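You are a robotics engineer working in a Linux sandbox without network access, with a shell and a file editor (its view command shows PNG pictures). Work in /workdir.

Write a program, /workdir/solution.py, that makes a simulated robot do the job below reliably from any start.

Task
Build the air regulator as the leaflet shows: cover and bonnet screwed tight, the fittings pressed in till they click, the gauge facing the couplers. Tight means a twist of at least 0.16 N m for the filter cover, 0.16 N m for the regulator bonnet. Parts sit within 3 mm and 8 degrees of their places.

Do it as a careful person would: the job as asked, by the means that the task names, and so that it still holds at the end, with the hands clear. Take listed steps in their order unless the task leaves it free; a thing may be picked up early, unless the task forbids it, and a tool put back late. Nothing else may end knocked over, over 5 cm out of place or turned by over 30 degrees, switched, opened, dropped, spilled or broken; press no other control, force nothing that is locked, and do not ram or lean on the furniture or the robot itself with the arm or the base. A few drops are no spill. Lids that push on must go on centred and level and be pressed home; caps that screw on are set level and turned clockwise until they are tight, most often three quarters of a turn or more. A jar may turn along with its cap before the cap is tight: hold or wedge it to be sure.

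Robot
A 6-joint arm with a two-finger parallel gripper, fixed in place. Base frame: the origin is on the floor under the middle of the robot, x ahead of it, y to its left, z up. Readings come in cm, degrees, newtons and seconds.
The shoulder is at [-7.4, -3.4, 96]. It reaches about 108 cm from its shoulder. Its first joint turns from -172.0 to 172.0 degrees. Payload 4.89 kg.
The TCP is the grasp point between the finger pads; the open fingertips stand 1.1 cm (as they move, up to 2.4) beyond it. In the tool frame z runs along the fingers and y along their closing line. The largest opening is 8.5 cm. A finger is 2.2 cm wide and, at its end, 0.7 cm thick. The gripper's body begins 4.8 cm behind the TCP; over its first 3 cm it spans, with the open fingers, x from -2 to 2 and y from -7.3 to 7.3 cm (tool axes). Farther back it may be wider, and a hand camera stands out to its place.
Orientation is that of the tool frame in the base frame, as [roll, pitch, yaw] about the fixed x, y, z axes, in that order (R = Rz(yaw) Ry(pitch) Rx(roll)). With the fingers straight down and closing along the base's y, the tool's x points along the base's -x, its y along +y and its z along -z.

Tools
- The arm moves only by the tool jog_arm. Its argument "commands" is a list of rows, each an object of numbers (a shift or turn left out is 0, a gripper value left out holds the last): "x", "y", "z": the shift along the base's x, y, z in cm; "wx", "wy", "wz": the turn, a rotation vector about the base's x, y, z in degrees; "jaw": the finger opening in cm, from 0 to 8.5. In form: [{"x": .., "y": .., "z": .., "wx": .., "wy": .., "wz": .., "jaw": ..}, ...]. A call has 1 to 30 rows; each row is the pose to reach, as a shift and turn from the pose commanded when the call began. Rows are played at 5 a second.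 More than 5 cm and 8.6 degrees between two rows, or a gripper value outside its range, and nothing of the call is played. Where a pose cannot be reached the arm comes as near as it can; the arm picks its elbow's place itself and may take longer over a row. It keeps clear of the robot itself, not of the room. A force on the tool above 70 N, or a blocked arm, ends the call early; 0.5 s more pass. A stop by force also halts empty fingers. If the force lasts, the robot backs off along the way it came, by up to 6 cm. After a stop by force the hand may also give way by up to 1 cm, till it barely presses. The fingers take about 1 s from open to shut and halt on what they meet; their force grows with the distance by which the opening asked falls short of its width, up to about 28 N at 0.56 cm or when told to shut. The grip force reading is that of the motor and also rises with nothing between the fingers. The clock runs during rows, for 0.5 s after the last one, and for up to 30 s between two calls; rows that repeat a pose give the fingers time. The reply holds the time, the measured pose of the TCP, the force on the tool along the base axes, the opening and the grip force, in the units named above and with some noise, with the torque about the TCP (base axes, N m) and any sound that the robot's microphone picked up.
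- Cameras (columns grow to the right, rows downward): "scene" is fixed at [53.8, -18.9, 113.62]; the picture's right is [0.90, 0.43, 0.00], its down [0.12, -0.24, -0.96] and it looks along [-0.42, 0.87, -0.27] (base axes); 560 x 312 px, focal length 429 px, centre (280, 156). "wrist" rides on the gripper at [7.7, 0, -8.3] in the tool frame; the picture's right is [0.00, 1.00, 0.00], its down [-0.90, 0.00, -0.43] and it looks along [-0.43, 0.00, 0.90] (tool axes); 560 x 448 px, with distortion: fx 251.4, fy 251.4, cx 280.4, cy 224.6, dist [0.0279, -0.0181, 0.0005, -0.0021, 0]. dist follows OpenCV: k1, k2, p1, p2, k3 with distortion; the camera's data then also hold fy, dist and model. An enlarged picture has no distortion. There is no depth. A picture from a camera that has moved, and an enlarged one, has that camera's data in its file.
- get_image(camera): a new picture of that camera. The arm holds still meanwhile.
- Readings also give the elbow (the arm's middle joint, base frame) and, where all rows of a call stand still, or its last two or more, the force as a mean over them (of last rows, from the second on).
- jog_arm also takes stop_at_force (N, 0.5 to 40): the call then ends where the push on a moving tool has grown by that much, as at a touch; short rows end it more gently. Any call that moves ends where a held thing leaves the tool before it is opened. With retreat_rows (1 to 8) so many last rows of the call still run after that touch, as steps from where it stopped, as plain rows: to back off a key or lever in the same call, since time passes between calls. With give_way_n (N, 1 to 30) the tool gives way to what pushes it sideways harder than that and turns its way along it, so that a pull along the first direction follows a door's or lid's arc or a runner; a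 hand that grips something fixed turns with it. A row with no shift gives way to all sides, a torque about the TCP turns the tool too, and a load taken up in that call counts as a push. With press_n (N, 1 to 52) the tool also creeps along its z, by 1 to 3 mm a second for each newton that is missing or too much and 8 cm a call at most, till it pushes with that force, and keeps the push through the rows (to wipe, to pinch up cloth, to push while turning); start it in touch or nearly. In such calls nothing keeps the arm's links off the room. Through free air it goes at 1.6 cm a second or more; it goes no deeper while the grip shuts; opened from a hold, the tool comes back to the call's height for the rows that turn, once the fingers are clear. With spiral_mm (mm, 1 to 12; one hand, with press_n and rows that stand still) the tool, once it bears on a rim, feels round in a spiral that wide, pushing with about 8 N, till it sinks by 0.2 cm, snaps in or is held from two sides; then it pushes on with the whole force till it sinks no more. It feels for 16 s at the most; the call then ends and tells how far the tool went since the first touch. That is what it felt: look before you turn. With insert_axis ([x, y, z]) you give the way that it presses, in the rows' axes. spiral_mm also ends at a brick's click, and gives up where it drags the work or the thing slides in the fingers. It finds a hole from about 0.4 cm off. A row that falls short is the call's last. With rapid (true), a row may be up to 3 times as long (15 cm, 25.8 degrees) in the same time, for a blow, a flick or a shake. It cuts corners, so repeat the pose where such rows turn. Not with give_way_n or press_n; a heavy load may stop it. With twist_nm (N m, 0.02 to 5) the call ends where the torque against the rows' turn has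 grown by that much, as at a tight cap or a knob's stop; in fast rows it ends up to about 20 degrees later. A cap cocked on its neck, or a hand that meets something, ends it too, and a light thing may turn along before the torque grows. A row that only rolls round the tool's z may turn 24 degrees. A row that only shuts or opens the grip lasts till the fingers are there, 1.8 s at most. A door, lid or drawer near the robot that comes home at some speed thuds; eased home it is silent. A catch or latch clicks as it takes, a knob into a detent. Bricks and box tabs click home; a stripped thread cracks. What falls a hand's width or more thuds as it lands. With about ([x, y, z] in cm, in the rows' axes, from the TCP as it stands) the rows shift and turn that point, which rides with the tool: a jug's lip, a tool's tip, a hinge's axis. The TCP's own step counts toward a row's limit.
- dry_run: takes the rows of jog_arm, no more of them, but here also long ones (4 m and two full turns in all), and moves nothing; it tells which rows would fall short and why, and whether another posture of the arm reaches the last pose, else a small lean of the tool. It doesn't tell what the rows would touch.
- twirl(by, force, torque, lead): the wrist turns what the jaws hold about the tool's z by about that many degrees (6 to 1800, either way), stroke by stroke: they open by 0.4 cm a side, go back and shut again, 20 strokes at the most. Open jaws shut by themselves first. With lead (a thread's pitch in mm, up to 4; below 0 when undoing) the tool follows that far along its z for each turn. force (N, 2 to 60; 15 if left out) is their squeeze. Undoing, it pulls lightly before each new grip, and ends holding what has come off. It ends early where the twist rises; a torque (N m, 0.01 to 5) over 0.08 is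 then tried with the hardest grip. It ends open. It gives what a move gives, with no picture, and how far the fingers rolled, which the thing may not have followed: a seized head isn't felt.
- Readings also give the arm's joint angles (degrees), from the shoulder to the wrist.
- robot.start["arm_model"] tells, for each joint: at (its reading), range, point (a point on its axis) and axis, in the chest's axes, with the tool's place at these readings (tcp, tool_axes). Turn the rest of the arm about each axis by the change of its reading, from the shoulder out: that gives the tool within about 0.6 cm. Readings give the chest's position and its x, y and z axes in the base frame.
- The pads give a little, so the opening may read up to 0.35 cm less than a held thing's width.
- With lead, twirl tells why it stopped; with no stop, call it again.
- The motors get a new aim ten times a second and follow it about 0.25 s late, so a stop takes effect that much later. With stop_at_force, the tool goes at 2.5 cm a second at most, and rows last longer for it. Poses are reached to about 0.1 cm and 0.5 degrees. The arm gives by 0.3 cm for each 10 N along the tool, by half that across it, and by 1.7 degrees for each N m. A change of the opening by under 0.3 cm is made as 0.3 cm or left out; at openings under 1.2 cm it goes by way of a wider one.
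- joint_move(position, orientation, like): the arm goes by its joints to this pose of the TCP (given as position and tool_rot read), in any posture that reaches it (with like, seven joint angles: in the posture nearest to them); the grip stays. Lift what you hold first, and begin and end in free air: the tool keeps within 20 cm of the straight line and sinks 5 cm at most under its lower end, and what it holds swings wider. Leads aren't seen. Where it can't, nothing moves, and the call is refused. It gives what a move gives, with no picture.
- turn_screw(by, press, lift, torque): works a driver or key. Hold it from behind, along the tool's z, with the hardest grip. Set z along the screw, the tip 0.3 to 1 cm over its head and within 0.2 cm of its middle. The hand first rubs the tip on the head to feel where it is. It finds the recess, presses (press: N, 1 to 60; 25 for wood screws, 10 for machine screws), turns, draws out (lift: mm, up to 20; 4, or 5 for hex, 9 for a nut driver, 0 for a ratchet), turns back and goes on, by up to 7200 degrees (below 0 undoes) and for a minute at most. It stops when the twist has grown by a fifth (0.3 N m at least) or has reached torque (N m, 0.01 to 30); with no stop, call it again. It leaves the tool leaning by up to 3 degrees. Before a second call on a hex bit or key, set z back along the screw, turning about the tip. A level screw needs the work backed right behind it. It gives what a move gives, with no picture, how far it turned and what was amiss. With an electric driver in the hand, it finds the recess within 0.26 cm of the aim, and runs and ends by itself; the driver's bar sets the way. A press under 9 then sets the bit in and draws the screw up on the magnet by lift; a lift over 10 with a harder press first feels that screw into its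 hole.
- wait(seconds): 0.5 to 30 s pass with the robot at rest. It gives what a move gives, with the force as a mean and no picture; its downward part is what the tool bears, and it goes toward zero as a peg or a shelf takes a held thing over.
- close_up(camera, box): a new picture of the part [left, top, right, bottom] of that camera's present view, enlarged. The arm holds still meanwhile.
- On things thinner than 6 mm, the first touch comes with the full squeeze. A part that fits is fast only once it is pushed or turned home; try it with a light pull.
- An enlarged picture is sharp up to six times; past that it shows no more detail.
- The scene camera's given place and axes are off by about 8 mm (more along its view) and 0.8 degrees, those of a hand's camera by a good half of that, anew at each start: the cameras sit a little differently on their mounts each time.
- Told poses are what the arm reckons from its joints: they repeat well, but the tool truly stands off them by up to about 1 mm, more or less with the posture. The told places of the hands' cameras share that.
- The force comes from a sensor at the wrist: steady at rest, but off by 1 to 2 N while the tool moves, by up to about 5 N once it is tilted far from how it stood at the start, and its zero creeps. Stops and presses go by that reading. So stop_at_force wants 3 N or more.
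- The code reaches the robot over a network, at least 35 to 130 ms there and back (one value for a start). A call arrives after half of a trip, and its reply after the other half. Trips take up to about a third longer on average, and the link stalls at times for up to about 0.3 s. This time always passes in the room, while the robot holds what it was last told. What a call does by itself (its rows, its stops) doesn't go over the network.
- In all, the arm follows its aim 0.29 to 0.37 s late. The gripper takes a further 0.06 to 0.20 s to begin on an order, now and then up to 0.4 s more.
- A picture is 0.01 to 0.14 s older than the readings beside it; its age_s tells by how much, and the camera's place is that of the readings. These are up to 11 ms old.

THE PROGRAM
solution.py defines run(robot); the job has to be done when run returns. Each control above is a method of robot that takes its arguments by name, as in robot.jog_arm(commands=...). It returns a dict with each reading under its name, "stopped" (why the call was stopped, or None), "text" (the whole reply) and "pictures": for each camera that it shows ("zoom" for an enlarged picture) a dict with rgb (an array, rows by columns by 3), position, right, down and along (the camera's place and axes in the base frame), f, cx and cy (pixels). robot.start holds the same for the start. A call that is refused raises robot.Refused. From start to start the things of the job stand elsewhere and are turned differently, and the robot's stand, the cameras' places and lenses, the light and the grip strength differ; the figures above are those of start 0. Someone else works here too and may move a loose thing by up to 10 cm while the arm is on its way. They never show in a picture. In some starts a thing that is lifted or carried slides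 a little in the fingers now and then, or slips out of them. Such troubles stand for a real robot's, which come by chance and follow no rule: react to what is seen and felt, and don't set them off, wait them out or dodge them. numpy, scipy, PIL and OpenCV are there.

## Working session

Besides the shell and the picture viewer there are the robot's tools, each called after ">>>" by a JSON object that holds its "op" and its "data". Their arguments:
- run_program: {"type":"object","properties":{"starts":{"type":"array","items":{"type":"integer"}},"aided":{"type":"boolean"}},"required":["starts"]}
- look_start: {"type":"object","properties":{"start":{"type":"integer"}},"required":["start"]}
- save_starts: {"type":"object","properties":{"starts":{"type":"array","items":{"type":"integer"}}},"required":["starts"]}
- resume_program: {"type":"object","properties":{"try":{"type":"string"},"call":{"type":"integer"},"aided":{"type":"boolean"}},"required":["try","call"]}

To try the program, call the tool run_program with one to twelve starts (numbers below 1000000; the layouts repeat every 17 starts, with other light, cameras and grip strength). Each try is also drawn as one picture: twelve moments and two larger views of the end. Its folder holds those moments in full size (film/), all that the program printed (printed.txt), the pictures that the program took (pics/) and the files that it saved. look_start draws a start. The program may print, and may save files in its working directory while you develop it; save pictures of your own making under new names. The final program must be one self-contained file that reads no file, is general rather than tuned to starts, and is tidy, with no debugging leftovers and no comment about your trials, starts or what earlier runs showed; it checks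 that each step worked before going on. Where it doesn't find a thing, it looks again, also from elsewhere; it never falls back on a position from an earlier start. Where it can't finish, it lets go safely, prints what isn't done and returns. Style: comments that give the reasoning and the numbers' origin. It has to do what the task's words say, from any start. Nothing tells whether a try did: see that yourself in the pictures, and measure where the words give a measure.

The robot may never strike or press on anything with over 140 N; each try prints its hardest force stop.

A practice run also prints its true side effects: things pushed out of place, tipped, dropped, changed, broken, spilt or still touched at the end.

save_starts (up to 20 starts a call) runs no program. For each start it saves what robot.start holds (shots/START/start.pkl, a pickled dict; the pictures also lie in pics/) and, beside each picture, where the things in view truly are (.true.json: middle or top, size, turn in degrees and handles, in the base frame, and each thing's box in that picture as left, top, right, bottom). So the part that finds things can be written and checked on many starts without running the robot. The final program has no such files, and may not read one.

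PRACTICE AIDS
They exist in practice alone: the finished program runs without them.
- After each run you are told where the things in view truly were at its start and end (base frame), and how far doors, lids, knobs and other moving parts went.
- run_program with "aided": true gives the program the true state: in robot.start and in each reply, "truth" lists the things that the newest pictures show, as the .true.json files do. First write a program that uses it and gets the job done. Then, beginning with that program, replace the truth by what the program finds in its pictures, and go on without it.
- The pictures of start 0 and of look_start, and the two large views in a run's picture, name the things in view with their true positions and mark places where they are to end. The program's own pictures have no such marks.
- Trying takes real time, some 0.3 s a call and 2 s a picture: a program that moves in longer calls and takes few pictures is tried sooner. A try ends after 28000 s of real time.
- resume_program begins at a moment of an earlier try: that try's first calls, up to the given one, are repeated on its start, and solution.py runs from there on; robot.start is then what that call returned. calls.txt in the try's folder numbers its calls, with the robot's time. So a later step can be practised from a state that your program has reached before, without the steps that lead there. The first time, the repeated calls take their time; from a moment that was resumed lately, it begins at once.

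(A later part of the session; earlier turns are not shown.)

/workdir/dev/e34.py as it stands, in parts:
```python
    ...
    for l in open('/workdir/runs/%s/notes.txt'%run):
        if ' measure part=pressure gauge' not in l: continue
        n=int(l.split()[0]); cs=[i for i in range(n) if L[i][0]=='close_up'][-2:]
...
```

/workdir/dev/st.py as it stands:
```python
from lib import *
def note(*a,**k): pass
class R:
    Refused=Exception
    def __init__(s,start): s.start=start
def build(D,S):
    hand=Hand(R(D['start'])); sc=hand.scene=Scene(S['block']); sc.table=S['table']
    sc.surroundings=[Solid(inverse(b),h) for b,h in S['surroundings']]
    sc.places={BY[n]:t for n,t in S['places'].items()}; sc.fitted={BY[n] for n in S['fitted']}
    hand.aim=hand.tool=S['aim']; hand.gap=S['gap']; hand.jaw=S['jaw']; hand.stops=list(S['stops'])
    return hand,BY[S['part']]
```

View /tmp/a.png

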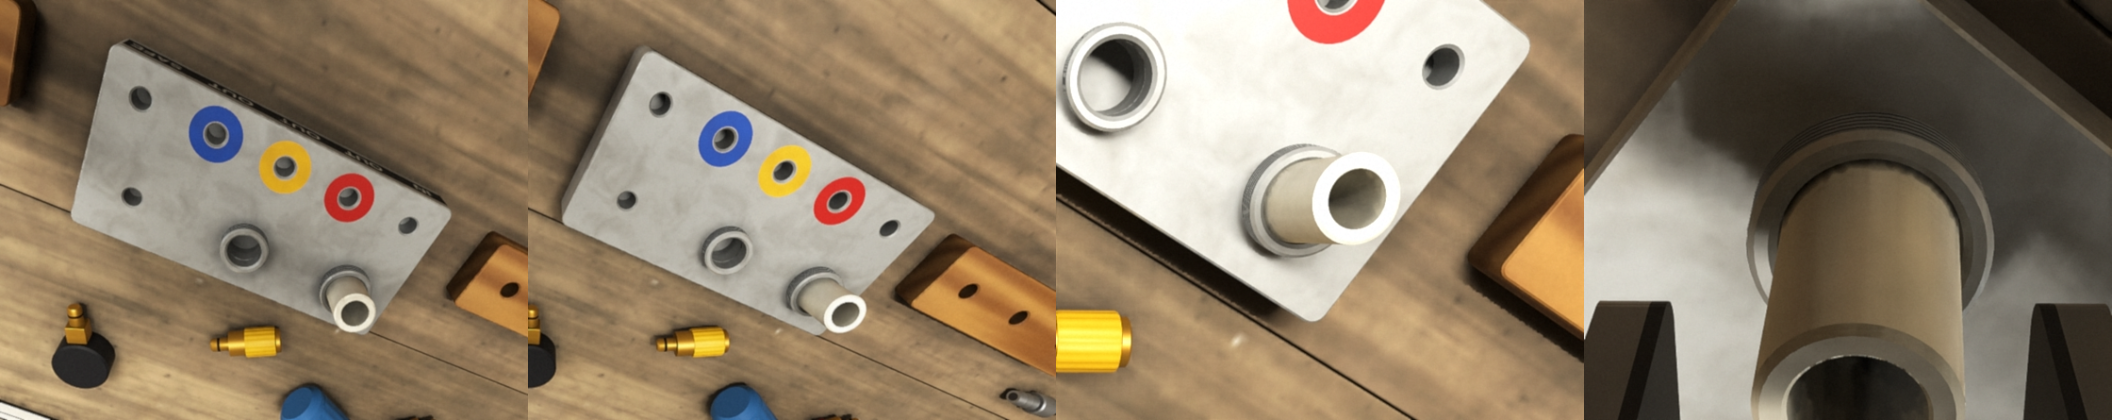

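```bash
cd /workdir/dev; cat p40_scene.py; cat un.py; sed -n 95,263p p30_vision.py; grep -h " confirm " ../runs/039_*/notes.txt | sed 's/.*part=//; s/place=.*err//' | awk '{for(i=1;i<=NF;i++) if($i ~ /^q=/){q=substr($i,3); if(q<0.52) print}}' | sort | uniq | head -50
```

```text
# ----------------------------------------------------------------------------
# Room for the hand. The hand is a set of balls (x, y, z, radius) in the tool
# frame, and the things on the table are boxes and cylinders.
# ----------------------------------------------------------------------------

def balls(xs, ys, zs, radius):
    return [(x, y, z, radius) for x in xs for y in ys for z in zs]


@functools.lru_cache(None)
def hand_balls(gap):
    """The hand as the scene camera shows it; the balls far from the tips include 0.4 cm to spare."""
    tip, across = fingertip(gap), np.linspace(-PAD_HALF, PAD_HALF, 5)
    finger = balls(across, (0, 0.75), (tip,), 0)
    for back in np.linspace(0.6, 4.2, 7):  # the back of a finger slopes out to its knuckle
        finger += balls(across[::2], (0, 0.75), (tip - back,), 0)
        finger += balls((-0.85, 0, 0.85), (1.15 + 0.4 * back,), (tip - back,), 0)
    finger += balls((-0.7, 0.7), (0.8, 2.4), (tip - 4.9,), 0.9)
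    side = np.array(finger) + (0, gap / 2, 0, 0)
    knuckle, elbow = np.array([gap / 2 + 1.9, tip - 5.6]), np.array([5.3 + 0.08 * gap, -8.2])
    links = [(x, *(knuckle + (elbow - knuckle) * k), 1.5) for x in (-0.8, 0.8) for k in (0, 0.33, 0.67, 1)]
    side = np.vstack([side, links])
    body = (balls((-1.1, 1.1), (-3, -1, 1, 3), (-5.8, -7.8), 1.3) + balls((0,), (0,), (-11, -14, -17, -20), 4.6)
            + balls((-4.2,), (-1.2, 1.2), (-9.2, -11.2), 1.9) + balls((0,), (0,), (-24.2,), 7.5)
            + balls((8.2,), (-0.7, 0.7), (-9.7,), 2.25) + balls((5.8,), (0,), (-11.5,), 2.0))
    return np.vstack([side, side * (1, -1, 1, 1), body])


class Solid:
    """A box, or with two half sizes (radius, height) a cylinder, round the origin of `place`."""

    def __init__(self, place, half):
        self.back, self.half = inverse(place), np.array(half, float)

    def distance(self, points):
        local = np.abs(carry(self.back, points))
        if len(self.half) == 2:
            local = np.stack([np.hypot(local[..., 0], local[..., 1]), local[..., 2]], -1)
        beyond = local - self.half
        return np.linalg.norm(np.maximum(beyond, 0), axis=-1) + np.minimum(beyond.max(-1), 0)

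    def hides(self, points, eye):
        """Whether the solid lies between each point and the eye."""
        a, ray = carry(self.back, eye), (points - eye) @ self.back[:3, :3].T + 1e-9
        half = self.half[[0, 0, 1]] if len(self.half) == 2 else self.half
        ends = np.sort([(-half - a) / ray, (half - a) / ray], 0)
        enter, leave = ends[0].max(1), ends[1].min(1)
        if len(self.half) == 2:
            flat = np.sum(ray[:, :2] ** 2, 1)
            middle = -(ray[:, :2] @ a[:2]) / flat
            spread = np.sqrt(np.maximum(middle ** 2 - (a[:2] @ a[:2] - half[0] ** 2) / flat, 0))
            enter, leave = np.maximum(enter, middle - spread), np.minimum(leave, middle + spread)
        return (enter < leave) & (enter < 1) & (leave > 0)


def fingers(tool, gap):
    """The pads, the fingers, their links and the palm, a little enlarged, as things that hide others."""
    tip = fingertip(gap)
    return [Solid(tool @ pose((0, side * (gap / 2 + out), tip - back)), half) for side in (1, -1)
            for out, back, half in ((0.33, 1.85, (1.17, 0.4, 1.95)), (1.0, 2.4, (0.8, 0.5, 1.9)),
                                    (2.3, 6.6, (1.7, 2.3, 2.9)))] + [Solid(tool @ pose(-7.8 * UP), (2, 6, 2.6))]


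def behind(solids):
    """A test for the points that these solids hide from an eye."""
    def hidden(points, eye):
        result = np.zeros(len(points), bool)
        for solid in solids:
            result |= solid.hides(points, eye)
        return result
    return hidden


def solids_of(part, place):
    return [Solid(place @ centre, half) for centre, half in part.hull]


def slab(top, half, height):
    return Solid(top @ pose(-UP * height / 2), (*half, height / 2))


class Scene:
    """What stands where on the table."""

    def __init__(self, block):
        self.block = block
        self.table = block[2, 3] - BLOCK_HEIGHT
        self.surroundings = []  # the stands, the leaflet and the bounds of the workplace
        self.places = {}  # the pose of each part whose place is known
        self.fitted = set()  # the parts that sit in their ports

    def port(self, name, height=0.0):
        """The pose of an upright part over a port, with its x to the front."""
        return self.block @ pose((*PORTS[name], height), turn(-90 * UP))

    def over_block(self, place):
        return place[2, 3] - self.block[2, 3]

    def move_block(self, block):
        for part in self.fitted:
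            self.places[part] = block @ inverse(self.block) @ self.places[part]
        self.block = block

    def on_block(self, without=None):
        return [solid for part in self.fitted if part is not without
                for solid in solids_of(part, self.places[part])]

    def fixed(self, without=None):
        """Everything but the loose parts."""
        necks = [Solid(self.port(neck), (radii[0] + 0.1, NECK_HEIGHT)) for neck, radii in NECKS.items()]
        return [slab(self.block, BLOCK_HALF, BLOCK_HEIGHT)] + necks + self.on_block(without) + self.surroundings

    def solids(self, without=None):
        return self.fixed(without) + [solid for part, place in self.places.items()
                                      if part is not without and part not in self.fitted
                                      for solid in solids_of(part, place)]


def clearance(points, radii, solids, enough):
    """The least gap between each row of balls and the solids, up to `enough`."""
    gaps = np.full(points.shape[:2], float(enough))
    radii = np.broadcast_to(radii, gaps.shape)
    centres = points.mean(1)
    spans = (np.linalg.norm(points - centres[:, None], axis=-1) + radii).max(1)
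    for solid in solids:
        near = solid.distance(centres) < spans + enough
        if near.any():
            gaps[near] = np.minimum(gaps[near], solid.distance(points[near]) - radii[near])
    return gaps.min(1)
exec(open('st.py').read())
def shots(run):
    calls=[int(l.split()[0]) for l in open('/workdir/runs/%s/calls.txt'%run) if 'close_up' in l]
    out={}
    for c,f in zip(calls,sorted(glob.glob('/workdir/runs/%s/pics/*zoom.png'%run))):
        j=json.load(open(f[:-3]+'json')); j['rgb']=np.ascontiguousarray(cv2.imread(f)[...,::-1]); out[c]=j
    return out
def setup(run):
    Z=shots(run); w=json.load(open('/workdir/runs/%s/pics/000_wrist.json'%run))
    p=Picture(Z[2]); p.sort_colours(); B=find_block(p,77.8); wood=p.wood
    def pic(c,corr=np.eye(4)):
        q=Picture(Z[c],corr); q.sort_colours(wood); return q
    corr,B=calibrate([pic(c) for c in (4,6,8,10)],B,[])
    return Z,(lambda c: pic(c,corr)),B
        self.normals = unit(along[keep])[:, ::-1] * (1, -1)
        self.scale = picture.f / np.linalg.norm(carry(place, shape.middle) - picture.eye)  # pixels per cm
        self.half = math.ceil(max(reach * self.scale, 2.5) / self.STEP)
        self.contrast = self.measure(shape) if keep.any() else np.zeros((0, 2 * self.half + 1), np.float32)

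    def measure(self, shape):
        offsets = np.arange(-self.half - 2, self.half + 3) * self.STEP
        spots = self.pixels[:, None] + self.normals[:, None] * offsets[:, None]
        # Average along the edge, so that grain and edges that cross it count for little.
        along = self.normals[:, None, ::-1] * (1, -1) * min(2.0, 0.07 * self.scale)
        layer = self.picture.tones if shape.layer is None else shape.layer(self.picture)
        values = np.mean([cv2.remap(layer, (spots + k * along).astype(np.float32), None,
                                    cv2.INTER_LINEAR, borderMode=cv2.BORDER_REPLICATE) for k in (-1, 0, 1)], 0)
        steps = (values[:, 4:] - values[:, :-4]).astype(np.float32)
        if shape.layer is None:
            return np.linalg.norm(steps * np.float32([1.0, 1.3, 1.3]), axis=-1)
        return np.maximum(steps, 0)

    def ridges(self):
        """1 where a clear edge lies, less for a faint one, 0 between edges."""
        c = self.contrast
        peak = c >= cv2.dilate(c, np.ones((1, 5), np.uint8))
        return (peak * np.clip((c - 0.03) / 0.14, 0, 1)).astype(np.float32)

    def shift(self, place):
        """How far each edge point moves across its edge when the shape is put at `place`."""
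        return np.sum((self.picture.project(carry(place, self.points)) - self.pixels) * self.normals, 1)

    def nearest(self):
        """The offset of the likeliest edge from each point, and its weight."""
        offsets = np.arange(-self.half, self.half + 1) * self.STEP
        odds = self.ridges() * np.exp(-(offsets / (self.half * self.STEP)) ** 2 * 1.5)
        best = odds[:, 1:-1].argmax(1) + 1
        rows = np.arange(len(best))
        left, top, right = (self.contrast[rows, best + k] for k in (-1, 0, 1))
        between = np.clip(0.5 * (right - left) / np.maximum(2 * top - left - right, 1e-6), -0.5, 0.5)
        return offsets[best] + between * self.STEP, self.ridges()[rows, best]


def move_about(place, centre, freedoms, amounts):
    """`place` after shifts and turns (rows of `freedoms`: shift, then rotation vector)."""
    twist = amounts @ freedoms
    return shifted(turned(place, twist[3:], carry(place, centre)), twist[:3])


def fit(pictures, shape, place, freedoms, hidden=None):
    """Move a shape within `freedoms` till its edges lie on the pictures' edges.

    Each row of `freedoms` is the farthest shift or turn to try. Ever finer grids of moves are
    scored on the whole outline, which highlights and shadows cannot mimic; least squares on
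    the nearest edges then finish. Returns the pose and the share of the outline that was found.
    """
    freedoms = np.array(freedoms, float)
    count = len(freedoms)
    ticks = {1: 21, 2: 15, 3: 11, 4: 9, 5: 7, 6: 5}[count]
    grid = np.stack(np.meshgrid(*[np.linspace(-1, 1, ticks)] * count), -1).reshape(-1, count)
    widest = max(np.linalg.norm(freedoms[:, :3], axis=1).max(),
                 np.radians(np.linalg.norm(freedoms[:, 3:], axis=1).max()) * 2.5)

    def slopes(edges):
        return np.column_stack([edges.shift(move_about(place, shape.middle, freedoms, 0.02 * k)) / 0.02
                                for k in np.eye(count)])

    share = 1.0
    while share * widest > 0.08:
        scores = -0.02 * np.sum(grid ** 2, 1)
        sets = [Edges(picture, shape, place, 1.6 * share * widest, hidden) for picture in pictures]
        total = sum(len(edges.points) for edges in sets)
        if total < 12:
            return place, 0.0
        for edges in (e for e in sets if len(e.points)):
            blur = max(1.0, 1.2 * share * widest * edges.scale / (ticks - 1)) / Edges.STEP
            ridges = edges.ridges()
            soft = np.max([np.roll(ridges, k, 1) * math.exp(-0.5 * (k / blur) ** 2)
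                           for k in range(-int(2 * blur), int(2 * blur) + 1)], 0)
            moves = (grid * share).astype(np.float32) @ slopes(edges).T.astype(np.float32) / Edges.STEP
            columns = np.clip(moves + edges.half + 0.5, 0, 2 * edges.half).astype(np.int32)
            scores = scores + soft[np.arange(len(soft)), columns].sum(1) / total
        place = move_about(place, shape.middle, freedoms, share * grid[scores.argmax()])
        share *= 0.42
    quality = 0.0
    for _ in range(3):
        sets = [e for e in (Edges(picture, shape, place, 0.07, hidden) for picture in pictures) if len(e.points)]
        if not sets:
            return place, 0.0
        matrix = np.vstack([slopes(edges) for edges in sets])
        offsets, weights = (np.concatenate(column) for column in zip(*(edges.nearest() for edges in sets)))
        slack = np.concatenate([np.full(len(e.points), max(0.9, 0.035 * e.scale)) for e in sets])
        weights = weights / (1 + (offsets / slack) ** 4)
        quality = float(weights.mean())
        step = np.linalg.solve(matrix.T @ (matrix * weights[:, None]) + 4 * np.eye(count),
                               matrix.T @ (offsets * weights))
        place = move_about(place, shape.middle, freedoms, step)
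    return place, quality


def trace(picture, part, place, hidden):
    """The part's clear edges exactly as this picture shows them.

    Fitted to a later picture from the same side, they tell how far the thing has moved, free of
    the small faults of the drawn shape.
    """
    drawn = Lines(*Part.edges(part, carry(inverse(place), picture.eye), 0.15))
    edges = Edges(picture, drawn, place, 0.12, hidden)
    if len(edges.points) < 30:
        return None
    offsets, weights = edges.nearest()
    local = carry(inverse(picture.camera) @ place, edges.points)
    local[:, :2] += edges.normals * (offsets * local[:, 2] / picture.f)[:, None]
    points, clear = carry(inverse(place) @ picture.camera, local), weights > 0.7
    return Lines(points[clear], edges.directions[clear]) if clear.sum() >= 30 else None


def slide(direction, distance):
    return [*(np.asarray(direction, float) * distance), 0, 0, 0]


def swing(axis, angle, lever=(0, 0, 0)):
    """`lever` leads from the pivot to the shape's middle."""
    vector = np.asarray(axis, float) * angle
    return [*np.cross(np.radians(vector), lever), *vector]


def on_level(distance, angle):
    return [slide((1, 0, 0), distance), slide((0, 1, 0), distance), swing(UP, angle)]


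def calibrate(views, block, pads):
    """The wrist camera's error on its mount, and the block's pose.

    `views` are pictures of the block's rings from several sides, and `pads` pictures of the
    fingers, each with the tool's pose and the opening. The error is what makes them disagree.
    """
    def unpack(x):
        return pose(x[:3], turn(x[3:6])), move_about(block, np.zeros(3), np.eye(6), np.r_[x[6:9], 0, 0, x[9]])

    def traced(picture, shape, place, freedoms):
        edges = Edges(picture, shape, fit([picture], shape, place, freedoms)[0], 0.06)
        if len(edges.points) < 50:
            return []
        offsets, weights = edges.nearest()
        edges.pixels = edges.pixels + edges.normals * offsets[:, None]
        return [(edges, weights / (1 + (offsets / 2) ** 4))] if weights.mean() > 0.6 else []

    def errors(x):
        correction, place = unpack(x)
        rows = [x[:6] / 0.5]  # the mount is told to be off by about 0.5 cm and 0.5 degrees
        # The rings share the arm's error of 0.1 cm; the pads do not.
        for edges, weights, where, error in [(*r, place, 0.1) for r in rings] + [(*f, 0.02) for f in faces]:
            edges.picture.correct(correction)
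            rows.append(edges.shift(where) / edges.scale / error * weights)
        return np.concatenate(rows)

    x, faces = np.zeros(10), []
    for reach in (1.5, 0.3):
        correction, place = unpack(x)
        for picture in views + [pad[0] for pad in pads]:
            picture.correct(correction)
        rings = [found for picture in views for found in
                 traced(picture, RING_MARKS, place, on_level(reach, 2.5 * reach) + [slide(UP, reach)])]
        if len(rings) < 3:
            raise Trouble("too few views of the block")
        if x.any():
            faces = [(*found, tool) for picture, tool, gap in pads for found in
                     traced(picture, pad_faces(gap), tool, [slide(axis, 0.4) for axis in tool[:3, :3].T])]
        x = least_squares(errors, x, loss="soft_l1").x
    if np.sqrt(np.mean(errors(x)[6:] ** 2)) > 0.8:
        raise Trouble("the views of the block do not agree")
    return unpack(x)
coil spring score=0.77 q=0.38  [0.01, -0.13, -0.09]
coil spring score=0.77 q=0.39  [-0.04, -0.01, 0.05]
coil spring score=0.77 q=0.40  [-0.08, 0.1, 0.02]
coil spring score=0.79 q=0.44  [-0.06, -0.04, 0.04]
coil spring score=0.79 q=0.45  [-0.01, 0.02, 0.06]
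coil spring score=0.79 q=0.46  [-0.05, -0.05, 0.04]
filter cover score=0.80 q=0.50  [0.01, -0.02, 0.04]
filter cover score=0.81 q=0.48  [-0.03, -0.05, 0.05]
filter cover score=0.82 q=0.50  [-0.06, -0.06, 0.06]
filter element score=0.54 q=0.30  [0.84, 0.85, 0.11]
filter element score=0.54 q=0.31  [1.05, 0.7, 0.44]
filter element score=0.54 q=0.31  [1.05, 0.72, 0.41]
filter element score=0.54 q=0.31  [1.06, 0.7, 0.44]
filter element score=0.54 q=0.32  [1.05, 0.71, 0.42]
filter element score=0.54 q=0.32  [1.06, 0.7, 0.45]
filter element score=0.54 q=0.32  [1.06, 0.71, 0.45]
filter element score=0.54 q=0.32  [1.07, 0.7, 0.46]
filter element score=0.55 q=0.32  [1.05, 0.7, 0.46]
filter element score=0.55 q=0.32  [1.06, 0.68, 0.49]
filter element score=0.55 q=0.32  [1.07, 0.68, 0.47]
filter element score=0.55 q=0.32  [24.34, -15.52, 0.72]
filter element score=0.55 q=0.32  [24.85, -15.36, 1.24]
filter element score=0.55 q=0.33  [1.05, 0.73, 0.36]
filter element score=0.55 q=0.33  [1.06, 0.69, 0.47]
filter element score=0.55 q=0.33  [1.06, 0.7, 0.48]
hose nipple score=0.72 q=0.51  [-0.03, -0.03, -0.0]
pressure gauge score=0.52 q=0.18  [-0.16, 0.33, -0.54]
pressure gauge score=0.53 q=0.31  [0.21, -0.07, -0.44]
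pressure gauge score=0.57 q=0.35  [0.06, -0.1, -0.44]
pressure gauge score=0.60 q=0.23  [0.06, -0.13, -0.46]
pressure gauge score=0.62 q=0.39  [-0.07, 0.09, -0.48]
pressure gauge score=0.64 q=0.25  [1.74, 0.05, -0.45]
pressure gauge score=0.75 q=0.50  [-0.13, 0.01, -0.14]
red coupler score=0.80 q=0.50  [-0.03, -0.03, 0.05]
```

```bash
cd /workdir/dev; for r in 85 2 3 4; do echo == $r; grep -E "pressure gauge|INJECT|shove|detour" ../runs/039_start$r/notes.txt | grep -v " measure " | grep -v " grip " | cut -c1-215 | sed 's/part=pressure gauge//; s/place=//' | awk '$1>150 && $1<330' | head -34; done; grep -h " hover " ../runs/0[23]*/notes.txt | sed 's/.*part=//' | awk '{n=$1" "$2; split($3,a,"="); q=a[2]; if(!(n in m)||q<m[n]) m[n]=q; c[n]++; if(q<0.5) l[n]=l[n]" "q} END{for(n in m) print n,c[n],m[n],l[n]}'
```

```text
== 85
175   486 confirm  score=0.87 q=0.72 @[24.3, 47.39, 75.16] z[-0.94, 0.33, 0.0] TRUE [21.1, 48.5, 75.1] yaw -109.0 tilt 90 err [-0.06, 0.03, 0.06]
175   486 plan  picks=499 score=3.00 lean=45 bite=1.94 @[24.3, 47.39, 75.16] z[-0.94, 0.33, 0.0]
177   494 hover  score=0.72 distance=0.12 angle=0.19 @[24.19, 47.44, 75.16] z[-0.95, 0.33, 0.0] TRUE [21.1, 48.5, 75.1] yaw -109.0 tilt 90 err [-0.17, 0.07, 0.06]
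182   504 INJECT drop  tool=@[27.89, 58.06, 86.22] z[-0.35, 0.4, -0.85]
183   506 ** Trouble: the pressure gauge slipped out of the fingers 
191   517 perched  score=0.78 @[27.08, 61.8, 77.86] z[-0.98, -0.19, 0.01] TRUE [23.7, 61.1, 77.9] yaw -79.0 tilt 90 err [-0.01, 0.03, -0.02]
195   548 confirm  score=0.77 q=0.67 @[27.1, 61.78, 77.95] z[-0.98, -0.19, -0.01] TRUE [23.7, 61.1, 77.9] yaw -79.0 tilt 90 err [0.01, 0.01, 0.01]
195   548 plan  picks=44 score=-inf lean=None bite=None @[27.1, 61.78, 77.95] z[-0.98, -0.19, -0.01]
195   548 detour score=3.05 width=6.90 lean=15
197   579 hover  score=0.74 distance=0.08 angle=0.89 @[27.09, 61.75, 77.95] z[-0.98, -0.21, -0.01] TRUE [23.7, 61.1, 77.9] yaw -79.0 tilt 90 err [0.02, -0.07, 0.01]
202   587 INJECT drop  tool=@[39.31, 59.66, 85.1] z[-0.01, 0.25, -0.97]
203   588 ** Trouble: the pressure gauge slipped out of the fingers 
211   603 confirm  score=0.83 q=0.72 @[47.2, 53.32, 75.16] z[0.59, 0.81, 0.0] TRUE [49.3, 56.1, 75.1] yaw -36.0 tilt 90 err [-0.06, 0.01, 0.06]
211   603 plan  picks=362 score=2.90 lean=-35 bite=1.76 @[47.2, 53.32, 75.16] z[0.59, 0.81, 0.0]
213   614 hover  score=0.67 distance=0.08 angle=0.35 @[47.22, 53.38, 75.16] z[0.59, 0.81, 0.0] TRUE [49.3, 56.1, 75.1] yaw -36.0 tilt 90 err [-0.06, 0.08, 0.06]
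218   624 INJECT drop  tool=@[38.44, 60.12, 85.15] z[-0.54, -0.47, -0.69]
219   626 ** Trouble: the pressure gauge slipped out of the fingers 
227   640 perched  score=0.66 @[26.15, 50.08, 74.86] z[0.62, 0.73, 0.3] TRUE [28.1, 52.8, 75.7] yaw 100.0 tilt 69 err [0.17, -0.22, 0.21]
231   671 confirm  score=0.52 q=0.18 @[25.01, 51.31, 75.16] z[0.85, 0.53, 0.0] TRUE [28.1, 52.8, 75.7] yaw 100.0 tilt 69 err [-0.16, 0.33, -0.54]
231   671 perched  score=0.60 @[25.09, 51.4, 74.49] z[0.85, 0.45, 0.28] TRUE [28.1, 52.8, 75.7] yaw 100.0 tilt 69 err [-0.09, 0.16, -0.24]
231   671 plan  picks=0 score=-inf lean=None bite=None @[25.09, 51.4, 74.49] z[0.85, 0.45, 0.28]
231   671 detour score=-inf width=None lean=None
231   671 shove move=[-4.38, -4.1, 0.0] tool=@[29.44, 54.67, 79.58] z[0.0, 0.0, -1.0]
234   714 shoved force=[1.2, 0.5, 0.3] stopped=None tool=@[25.04, 50.46, 79.59] z[-0.0, 0.0, -1.0]
243   726 confirm  score=0.57 q=0.35 @[24.58, 51.43, 75.16] z[0.95, 0.31, 0.0] TRUE [27.8, 52.6, 75.6] yaw 96.0 tilt 70 err [0.06, -0.1, -0.44]
243   726 perched  score=0.55 @[24.82, 51.47, 74.41] z[0.82, 0.41, 0.39] TRUE [27.8, 52.6, 75.6] yaw 96.0 tilt 70 err [-0.14, 0.27, 0.16]
243   726 plan  picks=0 score=-inf lean=None bite=None @[24.58, 51.43, 75.16] z[0.95, 0.31, 0.0]
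243   726 detour score=-inf width=None lean=None
243   726 shove move=[-4.01, -4.46, 0.0] tool=@[29.14, 52.92, 78.3] z[0.0, 0.0, -1.0]
246   769 shoved force=[1.5, 0.9, 0.6] stopped=None tool=@[25.17, 48.38, 80.32] z[-0.0, 0.0, -1.0]
255   781 confirm  score=0.53 q=0.31 @[23.89, 50.99, 75.16] z[0.96, 0.27, 0.0] TRUE [27.0, 52.0, 75.6] yaw 97.0 tilt 71 err [0.21, -0.07, -0.44]
255   781 perched  score=0.53 @[23.79, 50.95, 74.91] z[0.94, 0.33, 0.08] TRUE [27.0, 52.0, 75.6] yaw 97.0 tilt 71 err [0.03, 0.09, -0.41]
255   781 plan  picks=4 score=-inf lean=None bite=None @[23.79, 50.95, 74.91] z[0.94, 0.33, 0.08]
255   781 detour score=3.05 width=1.00 lean=-15
== 2
165   422 INJECT drop part=coil spring tool=@[57.93, 10.0, 84.74] z[-0.0, -0.01, -1.0]
210   588 confirm  score=0.90 q=0.75 @[58.31, -27.17, 75.12] z[-1.0, -0.03, 0.0] TRUE [54.8, -27.3, 75.1] yaw -88.0 tilt 90 err [0.06, 0.04, 0.02]
210   588 plan  picks=543 score=3.00 lean=45 bite=1.94 @[58.31, -27.17, 75.12] z[-1.0, -0.03, 0.0]
212   598 hover  score=0.80 distance=0.09 angle=0.13 @[58.23, -27.13, 75.12] z[-1.0, -0.03, 0.0] TRUE [54.8, -27.3, 75.1] yaw -88.0 tilt 90 err [-0.02, 0.08, 0.02]
217   608 INJECT drop  tool=@[54.12, -17.15, 84.49] z[0.7, 0.14, -0.7]
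218   610 ** Trouble: the pressure gauge slipped out of the fingers 
227   625 perched  score=0.30 @[58.03, 12.42, 79.82] z[-0.56, -0.47, 0.68] TRUE [70.9, -26.2, 75.1] yaw 44.0 tilt 90 err [-14.81, 37.0, 7.06]
243   677 confirm  score=0.85 q=0.72 @[73.31, -28.57, 75.12] z[-0.7, 0.72, 0.0] TRUE [70.9, -26.2, 75.1] yaw 44.0 tilt 90 err [0.01, 0.1, 0.02]
243   677 plan  picks=401 score=3.00 lean=-45 bite=1.94 @[73.31, -28.57, 75.12] z[-0.7, 0.72, 0.0]
245   684 hover  score=0.68 distance=0.04 angle=0.20 @[73.28, -28.57, 75.12] z[-0.7, 0.72, 0.0] TRUE [70.9, -26.2, 75.1] yaw 44.0 tilt 90 err [-0.03, 0.1, 0.02]
250   693 INJECT drop  tool=@[63.03, -7.98, 85.43] z[-0.14, 0.14, -0.98]
251   695 ** Trouble: the pressure gauge slipped out of the fingers 
259   708 confirm  score=0.80 q=0.66 @[63.59, -2.51, 74.42] z[-0.93, -0.05, 0.35] TRUE [60.3, -2.8, 75.6] yaw -177.0 tilt 69 err [0.07, 0.1, 0.04]
259   708 plan  picks=0 score=-inf lean=None bite=None @[63.59, -2.51, 74.42] z[-0.93, -0.05, 0.35]
259   708 detour score=-inf width=None lean=None
259   708 shove move=[-2.94, 0.61, 0.0] tool=@[64.75, -3.73, 76.88] z[0.0, 0.0, -1.0]
263   750 shoved force=[0.9, 0.2, 0.7] stopped=None tool=@[61.76, -3.12, 76.85] z[0.0, -0.0, -1.0]
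268   756 confirm  score=0.72 q=0.70 @[61.88, -1.12, 74.42] z[-0.88, -0.32, 0.35] TRUE [58.8, -2.3, 75.6] yaw -160.0 tilt 69 err [0.05, 0.08, 0.04]
268   756 plan  picks=0 score=-inf lean=None bite=None @[61.88, -1.12, 74.42] z[-0.88, -0.32, 0.35]
268   756 detour score=-inf width=None lean=None
268   756 shove move=[4.6, -3.85, 0.0] tool=@[57.65, -2.6, 80.16] z[0.0, 0.0, -1.0]
271   793 shoved force=[0.6, -1.2, 3.1] stopped=stopped in row 6: the force on the tool changed by as much as was aske tool=@[58.11, -3.01, 80.57] z[0.0, -0.0, -1.0]
276   802 confirm  score=0.76 q=0.68 @[62.17, -1.28, 74.42] z[-0.88, -0.33, 0.35] TRUE [59.1, -2.5, 75.6] yaw -159.0 tilt 69 err [0.04, 0.1, 0.04]
276   802 plan  picks=4 score=2.65 lean=-30 bite=2.58 @[62.17, -1.28, 74.42] z[-0.88, -0.33, 0.35]
278   807 hover  score=0.80 distance=0.07 angle=0.37 @[62.11, -1.3, 74.42] z[-0.87, -0.33, 0.35] TRUE [59.1, -2.5, 75.6] yaw -159.0 tilt 69 err [-0.01, 0.05, 0.04]
283   818 INJECT drop  tool=@[57.25, 1.83, 87.16] z[0.54, 0.3, -0.79]
284   820 ** Trouble: the pressure gauge slipped out of the fingers 
292   835 perched  score=0.75 @[60.18, 3.11, 77.25] z[-0.34, -0.3, 0.89] TRUE [58.5, 1.6, 80.2] yaw 41.0 tilt 0 err [0.51, 0.48, 0.13]
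296   866 confirm  score=0.77 q=0.69 @[60.38, 3.28, 77.49] z[-0.38, -0.34, 0.86] TRUE [58.5, 1.6, 80.2] yaw 41.0 tilt 0 err [0.57, 0.52, 0.26]
296   866 plan  picks=586 score=3.34 lean=10 bite=2.31 @[60.38, 3.28, 77.49] z[-0.38, -0.34, 0.86]
298   873 hover  score=0.49 distance=0.02 angle=0.07 @[60.39, 3.3, 77.49] z[-0.38, -0.34, 0.86] TRUE [58.5, 1.6, 80.2] yaw 41.0 tilt 0 err [0.57, 0.54, 0.26]
307   886 lowered  stopped=stopped in row 17: the force on the tool changed by as much as was ask height=-0.56 force=[1.4, -0.2, 1.5]
325   915 ** Trouble: the pressure gauge is not in its port 
== 3
159   459 confirm  score=0.88 q=0.72 @[50.17, 48.04, 75.15] z[1.0, 0.01, 0.0] TRUE [53.6, 48.1, 75.1] yaw 90.0 tilt 90 err [0.02, -0.03, 0.05]
159   459 plan  picks=467 score=3.00 lean=45 bite=1.94 @[50.17, 48.04, 75.15] z[1.0, 0.01, 0.0]
161   466 hover  score=0.76 distance=0.09 angle=0.04 @[50.24, 48.09, 75.15] z[1.0, 0.01, 0.0] TRUE [53.6, 48.1, 75.1] yaw 90.0 tilt 90 err [0.09, 0.02, 0.05]
167   480 INJECT drop  tool=@[39.39, 59.2, 86.2] z[-0.69, -0.15, -0.71]
168   481 ** Trouble: the pressure gauge slipped out of the fingers 
176   493 perched  score=0.31 @[29.67, 54.44, 78.62] z[0.72, 0.7, -0.02] TRUE [25.7, 47.8, 75.6] yaw -147.0 tilt 69 err [6.44, 9.05, 2.95]
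192   544 confirm  score=0.82 q=0.59 @[23.04, 46.03, 74.45] z[0.78, 0.52, 0.35] TRUE [25.7, 47.8, 75.6] yaw -147.0 tilt 69 err [0.03, 0.01, 0.07]
192   544 plan  picks=509 score=3.23 lean=30 bite=2.45 @[23.04, 46.03, 74.45] z[0.78, 0.52, 0.35]
194   550 hover  score=0.77 distance=0.04 angle=0.10 @[23.04, 46.06, 74.45] z[0.78, 0.52, 0.35] TRUE [25.7, 47.8, 75.6] yaw -147.0 tilt 69 err [0.03, 0.05, 0.07]
199   558 INJECT drop  tool=@[31.88, 55.92, 85.38] z[0.17, 0.18, -0.97]
200   560 ** Trouble: the pressure gauge slipped out of the fingers 
208   569 perched  score=0.67 @[41.44, 77.88, 74.83] z[0.81, -0.51, 0.28] TRUE [44.4, 76.3, 75.6] yaw 64.0 tilt 69 err [-0.15, -0.18, 0.2]
212   600 confirm  score=0.64 q=0.25 @[48.67, 78.7, 75.15] z[-0.73, -0.68, 0.0] TRUE [44.4, 76.3, 75.6] yaw 64.0 tilt 69 err [1.74, 0.05, -0.45]
212   600 perched  score=0.60 @[41.89, 78.43, 74.42] z[0.7, -0.65, 0.3] TRUE [44.4, 76.3, 75.6] yaw 64.0 tilt 69 err [-0.09, -0.1, -0.15]
212   600 plan  picks=43 score=2.68 lean=50 bite=1.32 @[48.67, 78.7, 75.15] z[-0.73, -0.68, 0.0]
214   630 hover  score=0.41 distance=0.11 angle=0.76 @[48.65, 78.62, 75.15] z[-0.72, -0.69, 0.0] TRUE [44.4, 76.3, 75.6] yaw 64.0 tilt 69 err [1.75, -0.06, -0.45]
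217   636 ** Trouble: the fingers met something on the way to the pressure gauge 
241   676 perched  score=0.65 @[42.12, 78.06, 74.57] z[0.62, -0.67, 0.4] TRUE [44.4, 76.3, 75.6] yaw 61.0 tilt 69 err [-0.12, -0.56, 0.34]
245   707 confirm  score=0.75 q=0.59 @[41.98, 78.45, 74.42] z[0.69, -0.63, 0.35] TRUE [44.4, 76.3, 75.6] yaw 61.0 tilt 69 err [-0.04, -0.03, 0.04]
245   707 plan  picks=0 score=-inf lean=None bite=None @[41.98, 78.45, 74.42] z[0.69, -0.63, 0.35]
245   707 detour score=-inf width=None lean=None
245   707 shove move=[-5.86, 1.31, 0.0] tool=@[45.96, 75.65, 80.12] z[0.0, 0.0, -1.0]
248   748 shoved force=[0.3, -0.3, 0.4] stopped=None tool=@[40.18, 76.98, 80.12] z[0.0, -0.0, -1.0]
257   761 confirm  score=0.83 q=0.68 @[40.44, 77.6, 75.15] z[0.76, -0.65, 0.0] TRUE [43.1, 75.3, 75.1] yaw 49.0 tilt 90 err [-0.04, 0.06, 0.05]
257   761 plan  picks=15 score=-inf lean=None bite=None @[40.44, 77.6, 75.15] z[0.76, -0.65, 0.0]
257   761 detour score=3.05 width=6.90 lean=0
259   791 hover  score=0.75 distance=0.04 angle=0.11 @[40.42, 77.64, 75.15] z[0.76, -0.65, 0.0] TRUE [43.1, 75.3, 75.1] yaw 49.0 tilt 90 err [-0.05, 0.1, 0.05]
272   812 confirm  score=0.89 q=0.74 @[26.64, 83.62, 75.15] z[0.76, -0.65, 0.0] TRUE [29.3, 81.4, 75.1] yaw 49.0 tilt 90 err [-0.04, -0.02, 0.05]
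272   812 plan  picks=394 score=3.00 lean=45 bite=1.94 @[26.64, 83.62, 75.15] z[0.76, -0.65, 0.0]
274   821 hover  score=0.79 distance=0.08 angle=0.09 @[26.72, 83.61, 75.15] z[0.76, -0.65, 0.0] TRUE [29.3, 81.4, 75.1] yaw 49.0 tilt 90 err [0.05, -0.03, 0.05]
279   830 INJECT drop  tool=@[36.22, 81.14, 84.57] z[-0.52, 0.47, -0.71]
280   832 ** Trouble: the pressure gauge slipped out of the fingers 
289   846 confirm  score=0.82 q=0.63 @[35.43, 73.22, 75.15] z[0.62, 0.78, 0.0] TRUE [37.6, 75.9, 75.1] yaw -39.0 tilt 90 err [-0.02, 0.02, 0.05]
289   846 plan  picks=103 score=-inf lean=None bite=None @[35.43, 73.22, 75.15] z[0.62, 0.78, 0.0]
== 4
172   506 confirm  score=0.83 q=0.68 @[41.11, 25.0, 75.14] z[0.15, 0.99, 0.0] TRUE [41.7, 28.4, 75.1] yaw 171.0 tilt 90 err [-0.06, 0.01, 0.04]
172   506 plan  picks=513 score=3.00 lean=45 bite=1.94 @[41.11, 25.0, 75.14] z[0.15, 0.99, 0.0]
174   513 hover  score=0.71 distance=0.05 angle=0.07 @[41.11, 25.05, 75.14] z[0.15, 0.99, 0.0] TRUE [41.7, 28.4, 75.1] yaw 171.0 tilt 90 err [-0.06, 0.06, 0.04]
179   522 INJECT drop  tool=@[38.89, 46.26, 85.19] z[-0.39, -0.04, -0.92]
180   524 ** Trouble: the pressure gauge slipped out of the fingers 
188   535 confirm  score=0.79 q=0.62 @[22.1, 52.85, 74.44] z[0.68, -0.65, 0.35] TRUE [24.5, 50.6, 75.6] yaw -44.0 tilt 69 err [-0.07, 0.01, 0.06]
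188   535 plan  picks=561 score=3.23 lean=-30 bite=2.45 @[22.1, 52.85, 74.44] z[0.68, -0.65, 0.35]
190   543 hover  score=0.77 distance=0.06 angle=0.08 @[22.06, 52.8, 74.44] z[0.68, -0.65, 0.35] TRUE [24.5, 50.6, 75.6] yaw -44.0 tilt 69 err [-0.11, -0.03, 0.06]
195   553 INJECT drop  tool=@[31.59, 56.62, 85.35] z[0.26, 0.31, -0.92]
196   555 ** Trouble: the pressure gauge slipped out of the fingers 
204   568 perched  score=0.32 @[28.86, 65.2, 81.6] z[0.65, -0.53, 0.55] TRUE [48.0, 67.9, 75.6] yaw -17.0 tilt 72 err [-16.9, -4.52, 7.89]
220   628 confirm  score=0.60 q=0.23 @[49.45, 70.92, 75.14] z[-0.4, -0.92, 0.0] TRUE [48.0, 67.9, 75.6] yaw -17.0 tilt 72 err [0.06, -0.13, -0.46]
220   628 perched  score=0.69 @[49.46, 70.91, 74.4] z[-0.44, -0.86, 0.27] TRUE [48.0, 67.9, 75.6] yaw -17.0 tilt 72 err [-0.05, 0.05, -0.25]
220   628 plan  picks=0 score=-inf lean=None bite=None @[49.46, 70.91, 74.4] z[-0.44, -0.86, 0.27]
220   628 detour score=-inf width=None lean=None
235   687 confirm  score=0.87 q=0.71 @[50.59, 69.56, 75.14] z[-0.46, -0.89, 0.0] TRUE [49.0, 66.5, 75.1] yaw -27.0 tilt 90 err [-0.01, 0.01, 0.04]
235   687 plan  picks=373 score=3.00 lean=45 bite=1.94 @[50.59, 69.56, 75.14] z[-0.46, -0.89, 0.0]
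237   697 hover  score=0.66 distance=0.11 angle=0.54 @[50.54, 69.47, 75.14] z[-0.46, -0.89, 0.0] TRUE [49.0, 66.5, 75.1] yaw -27.0 tilt 90 err [-0.03, -0.1, 0.04]
242   707 INJECT drop  tool=@[41.58, 61.99, 84.93] z[0.32, 0.63, -0.71]
243   709 ** Trouble: the pressure gauge slipped out of the fingers 
251   723 confirm  score=0.75 q=0.50 @[62.57, 70.57, 74.44] z[-0.64, -0.68, 0.35] TRUE [60.5, 68.2, 75.8] yaw -133.0 tilt 78 err [-0.13, 0.01, -0.14]
251   723 plan  picks=101 score=3.23 lean=-30 bite=2.99 @[62.57, 70.57, 74.44] z[-0.64, -0.68, 0.35]
253   729 hover  score=0.70 distance=0.03 angle=0.57 @[62.51, 70.59, 74.44] z[-0.63, -0.69, 0.35] TRUE [60.5, 68.2, 75.8] yaw -133.0 tilt 78 err [-0.16, 0.01, -0.14]
265   746 lowered  stopped=stopped in row 14: the force on the tool changed by as much as was ask height=-0.08 force=[2.7, -2.2, -1.2]
286   787 ** Fitted: pressure gauge 
318   844 detour score=2.42 width=1.90 lean=10
filter element 84 -0.00  0.48 0.44 0.42 -0.00 0.42 -0.00 0.32 0.34 0.33 0.34 0.35 0.33 0.33 0.33 0.35 0.33 0.31 0.30 0.29 0.31 0.37 0.38 0.35 0.38 0.28 0.28 0.35 0.33 0.46 0.47
blue coupler 70 0.62 
hose nipple 81 0.57 
yellow coupler 64 0.70 
pressure gauge 76 0.39  0.49 0.41 0.45 0.39
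coil spring 55 0.00  0.01 0.00
valve plunger 53 0.68 
safety valve 74 0.68 
regulator bonnet 50 0.61 
filter cover 71 -0.03  0.01 -0.03
red coupler 66 0.67 
```

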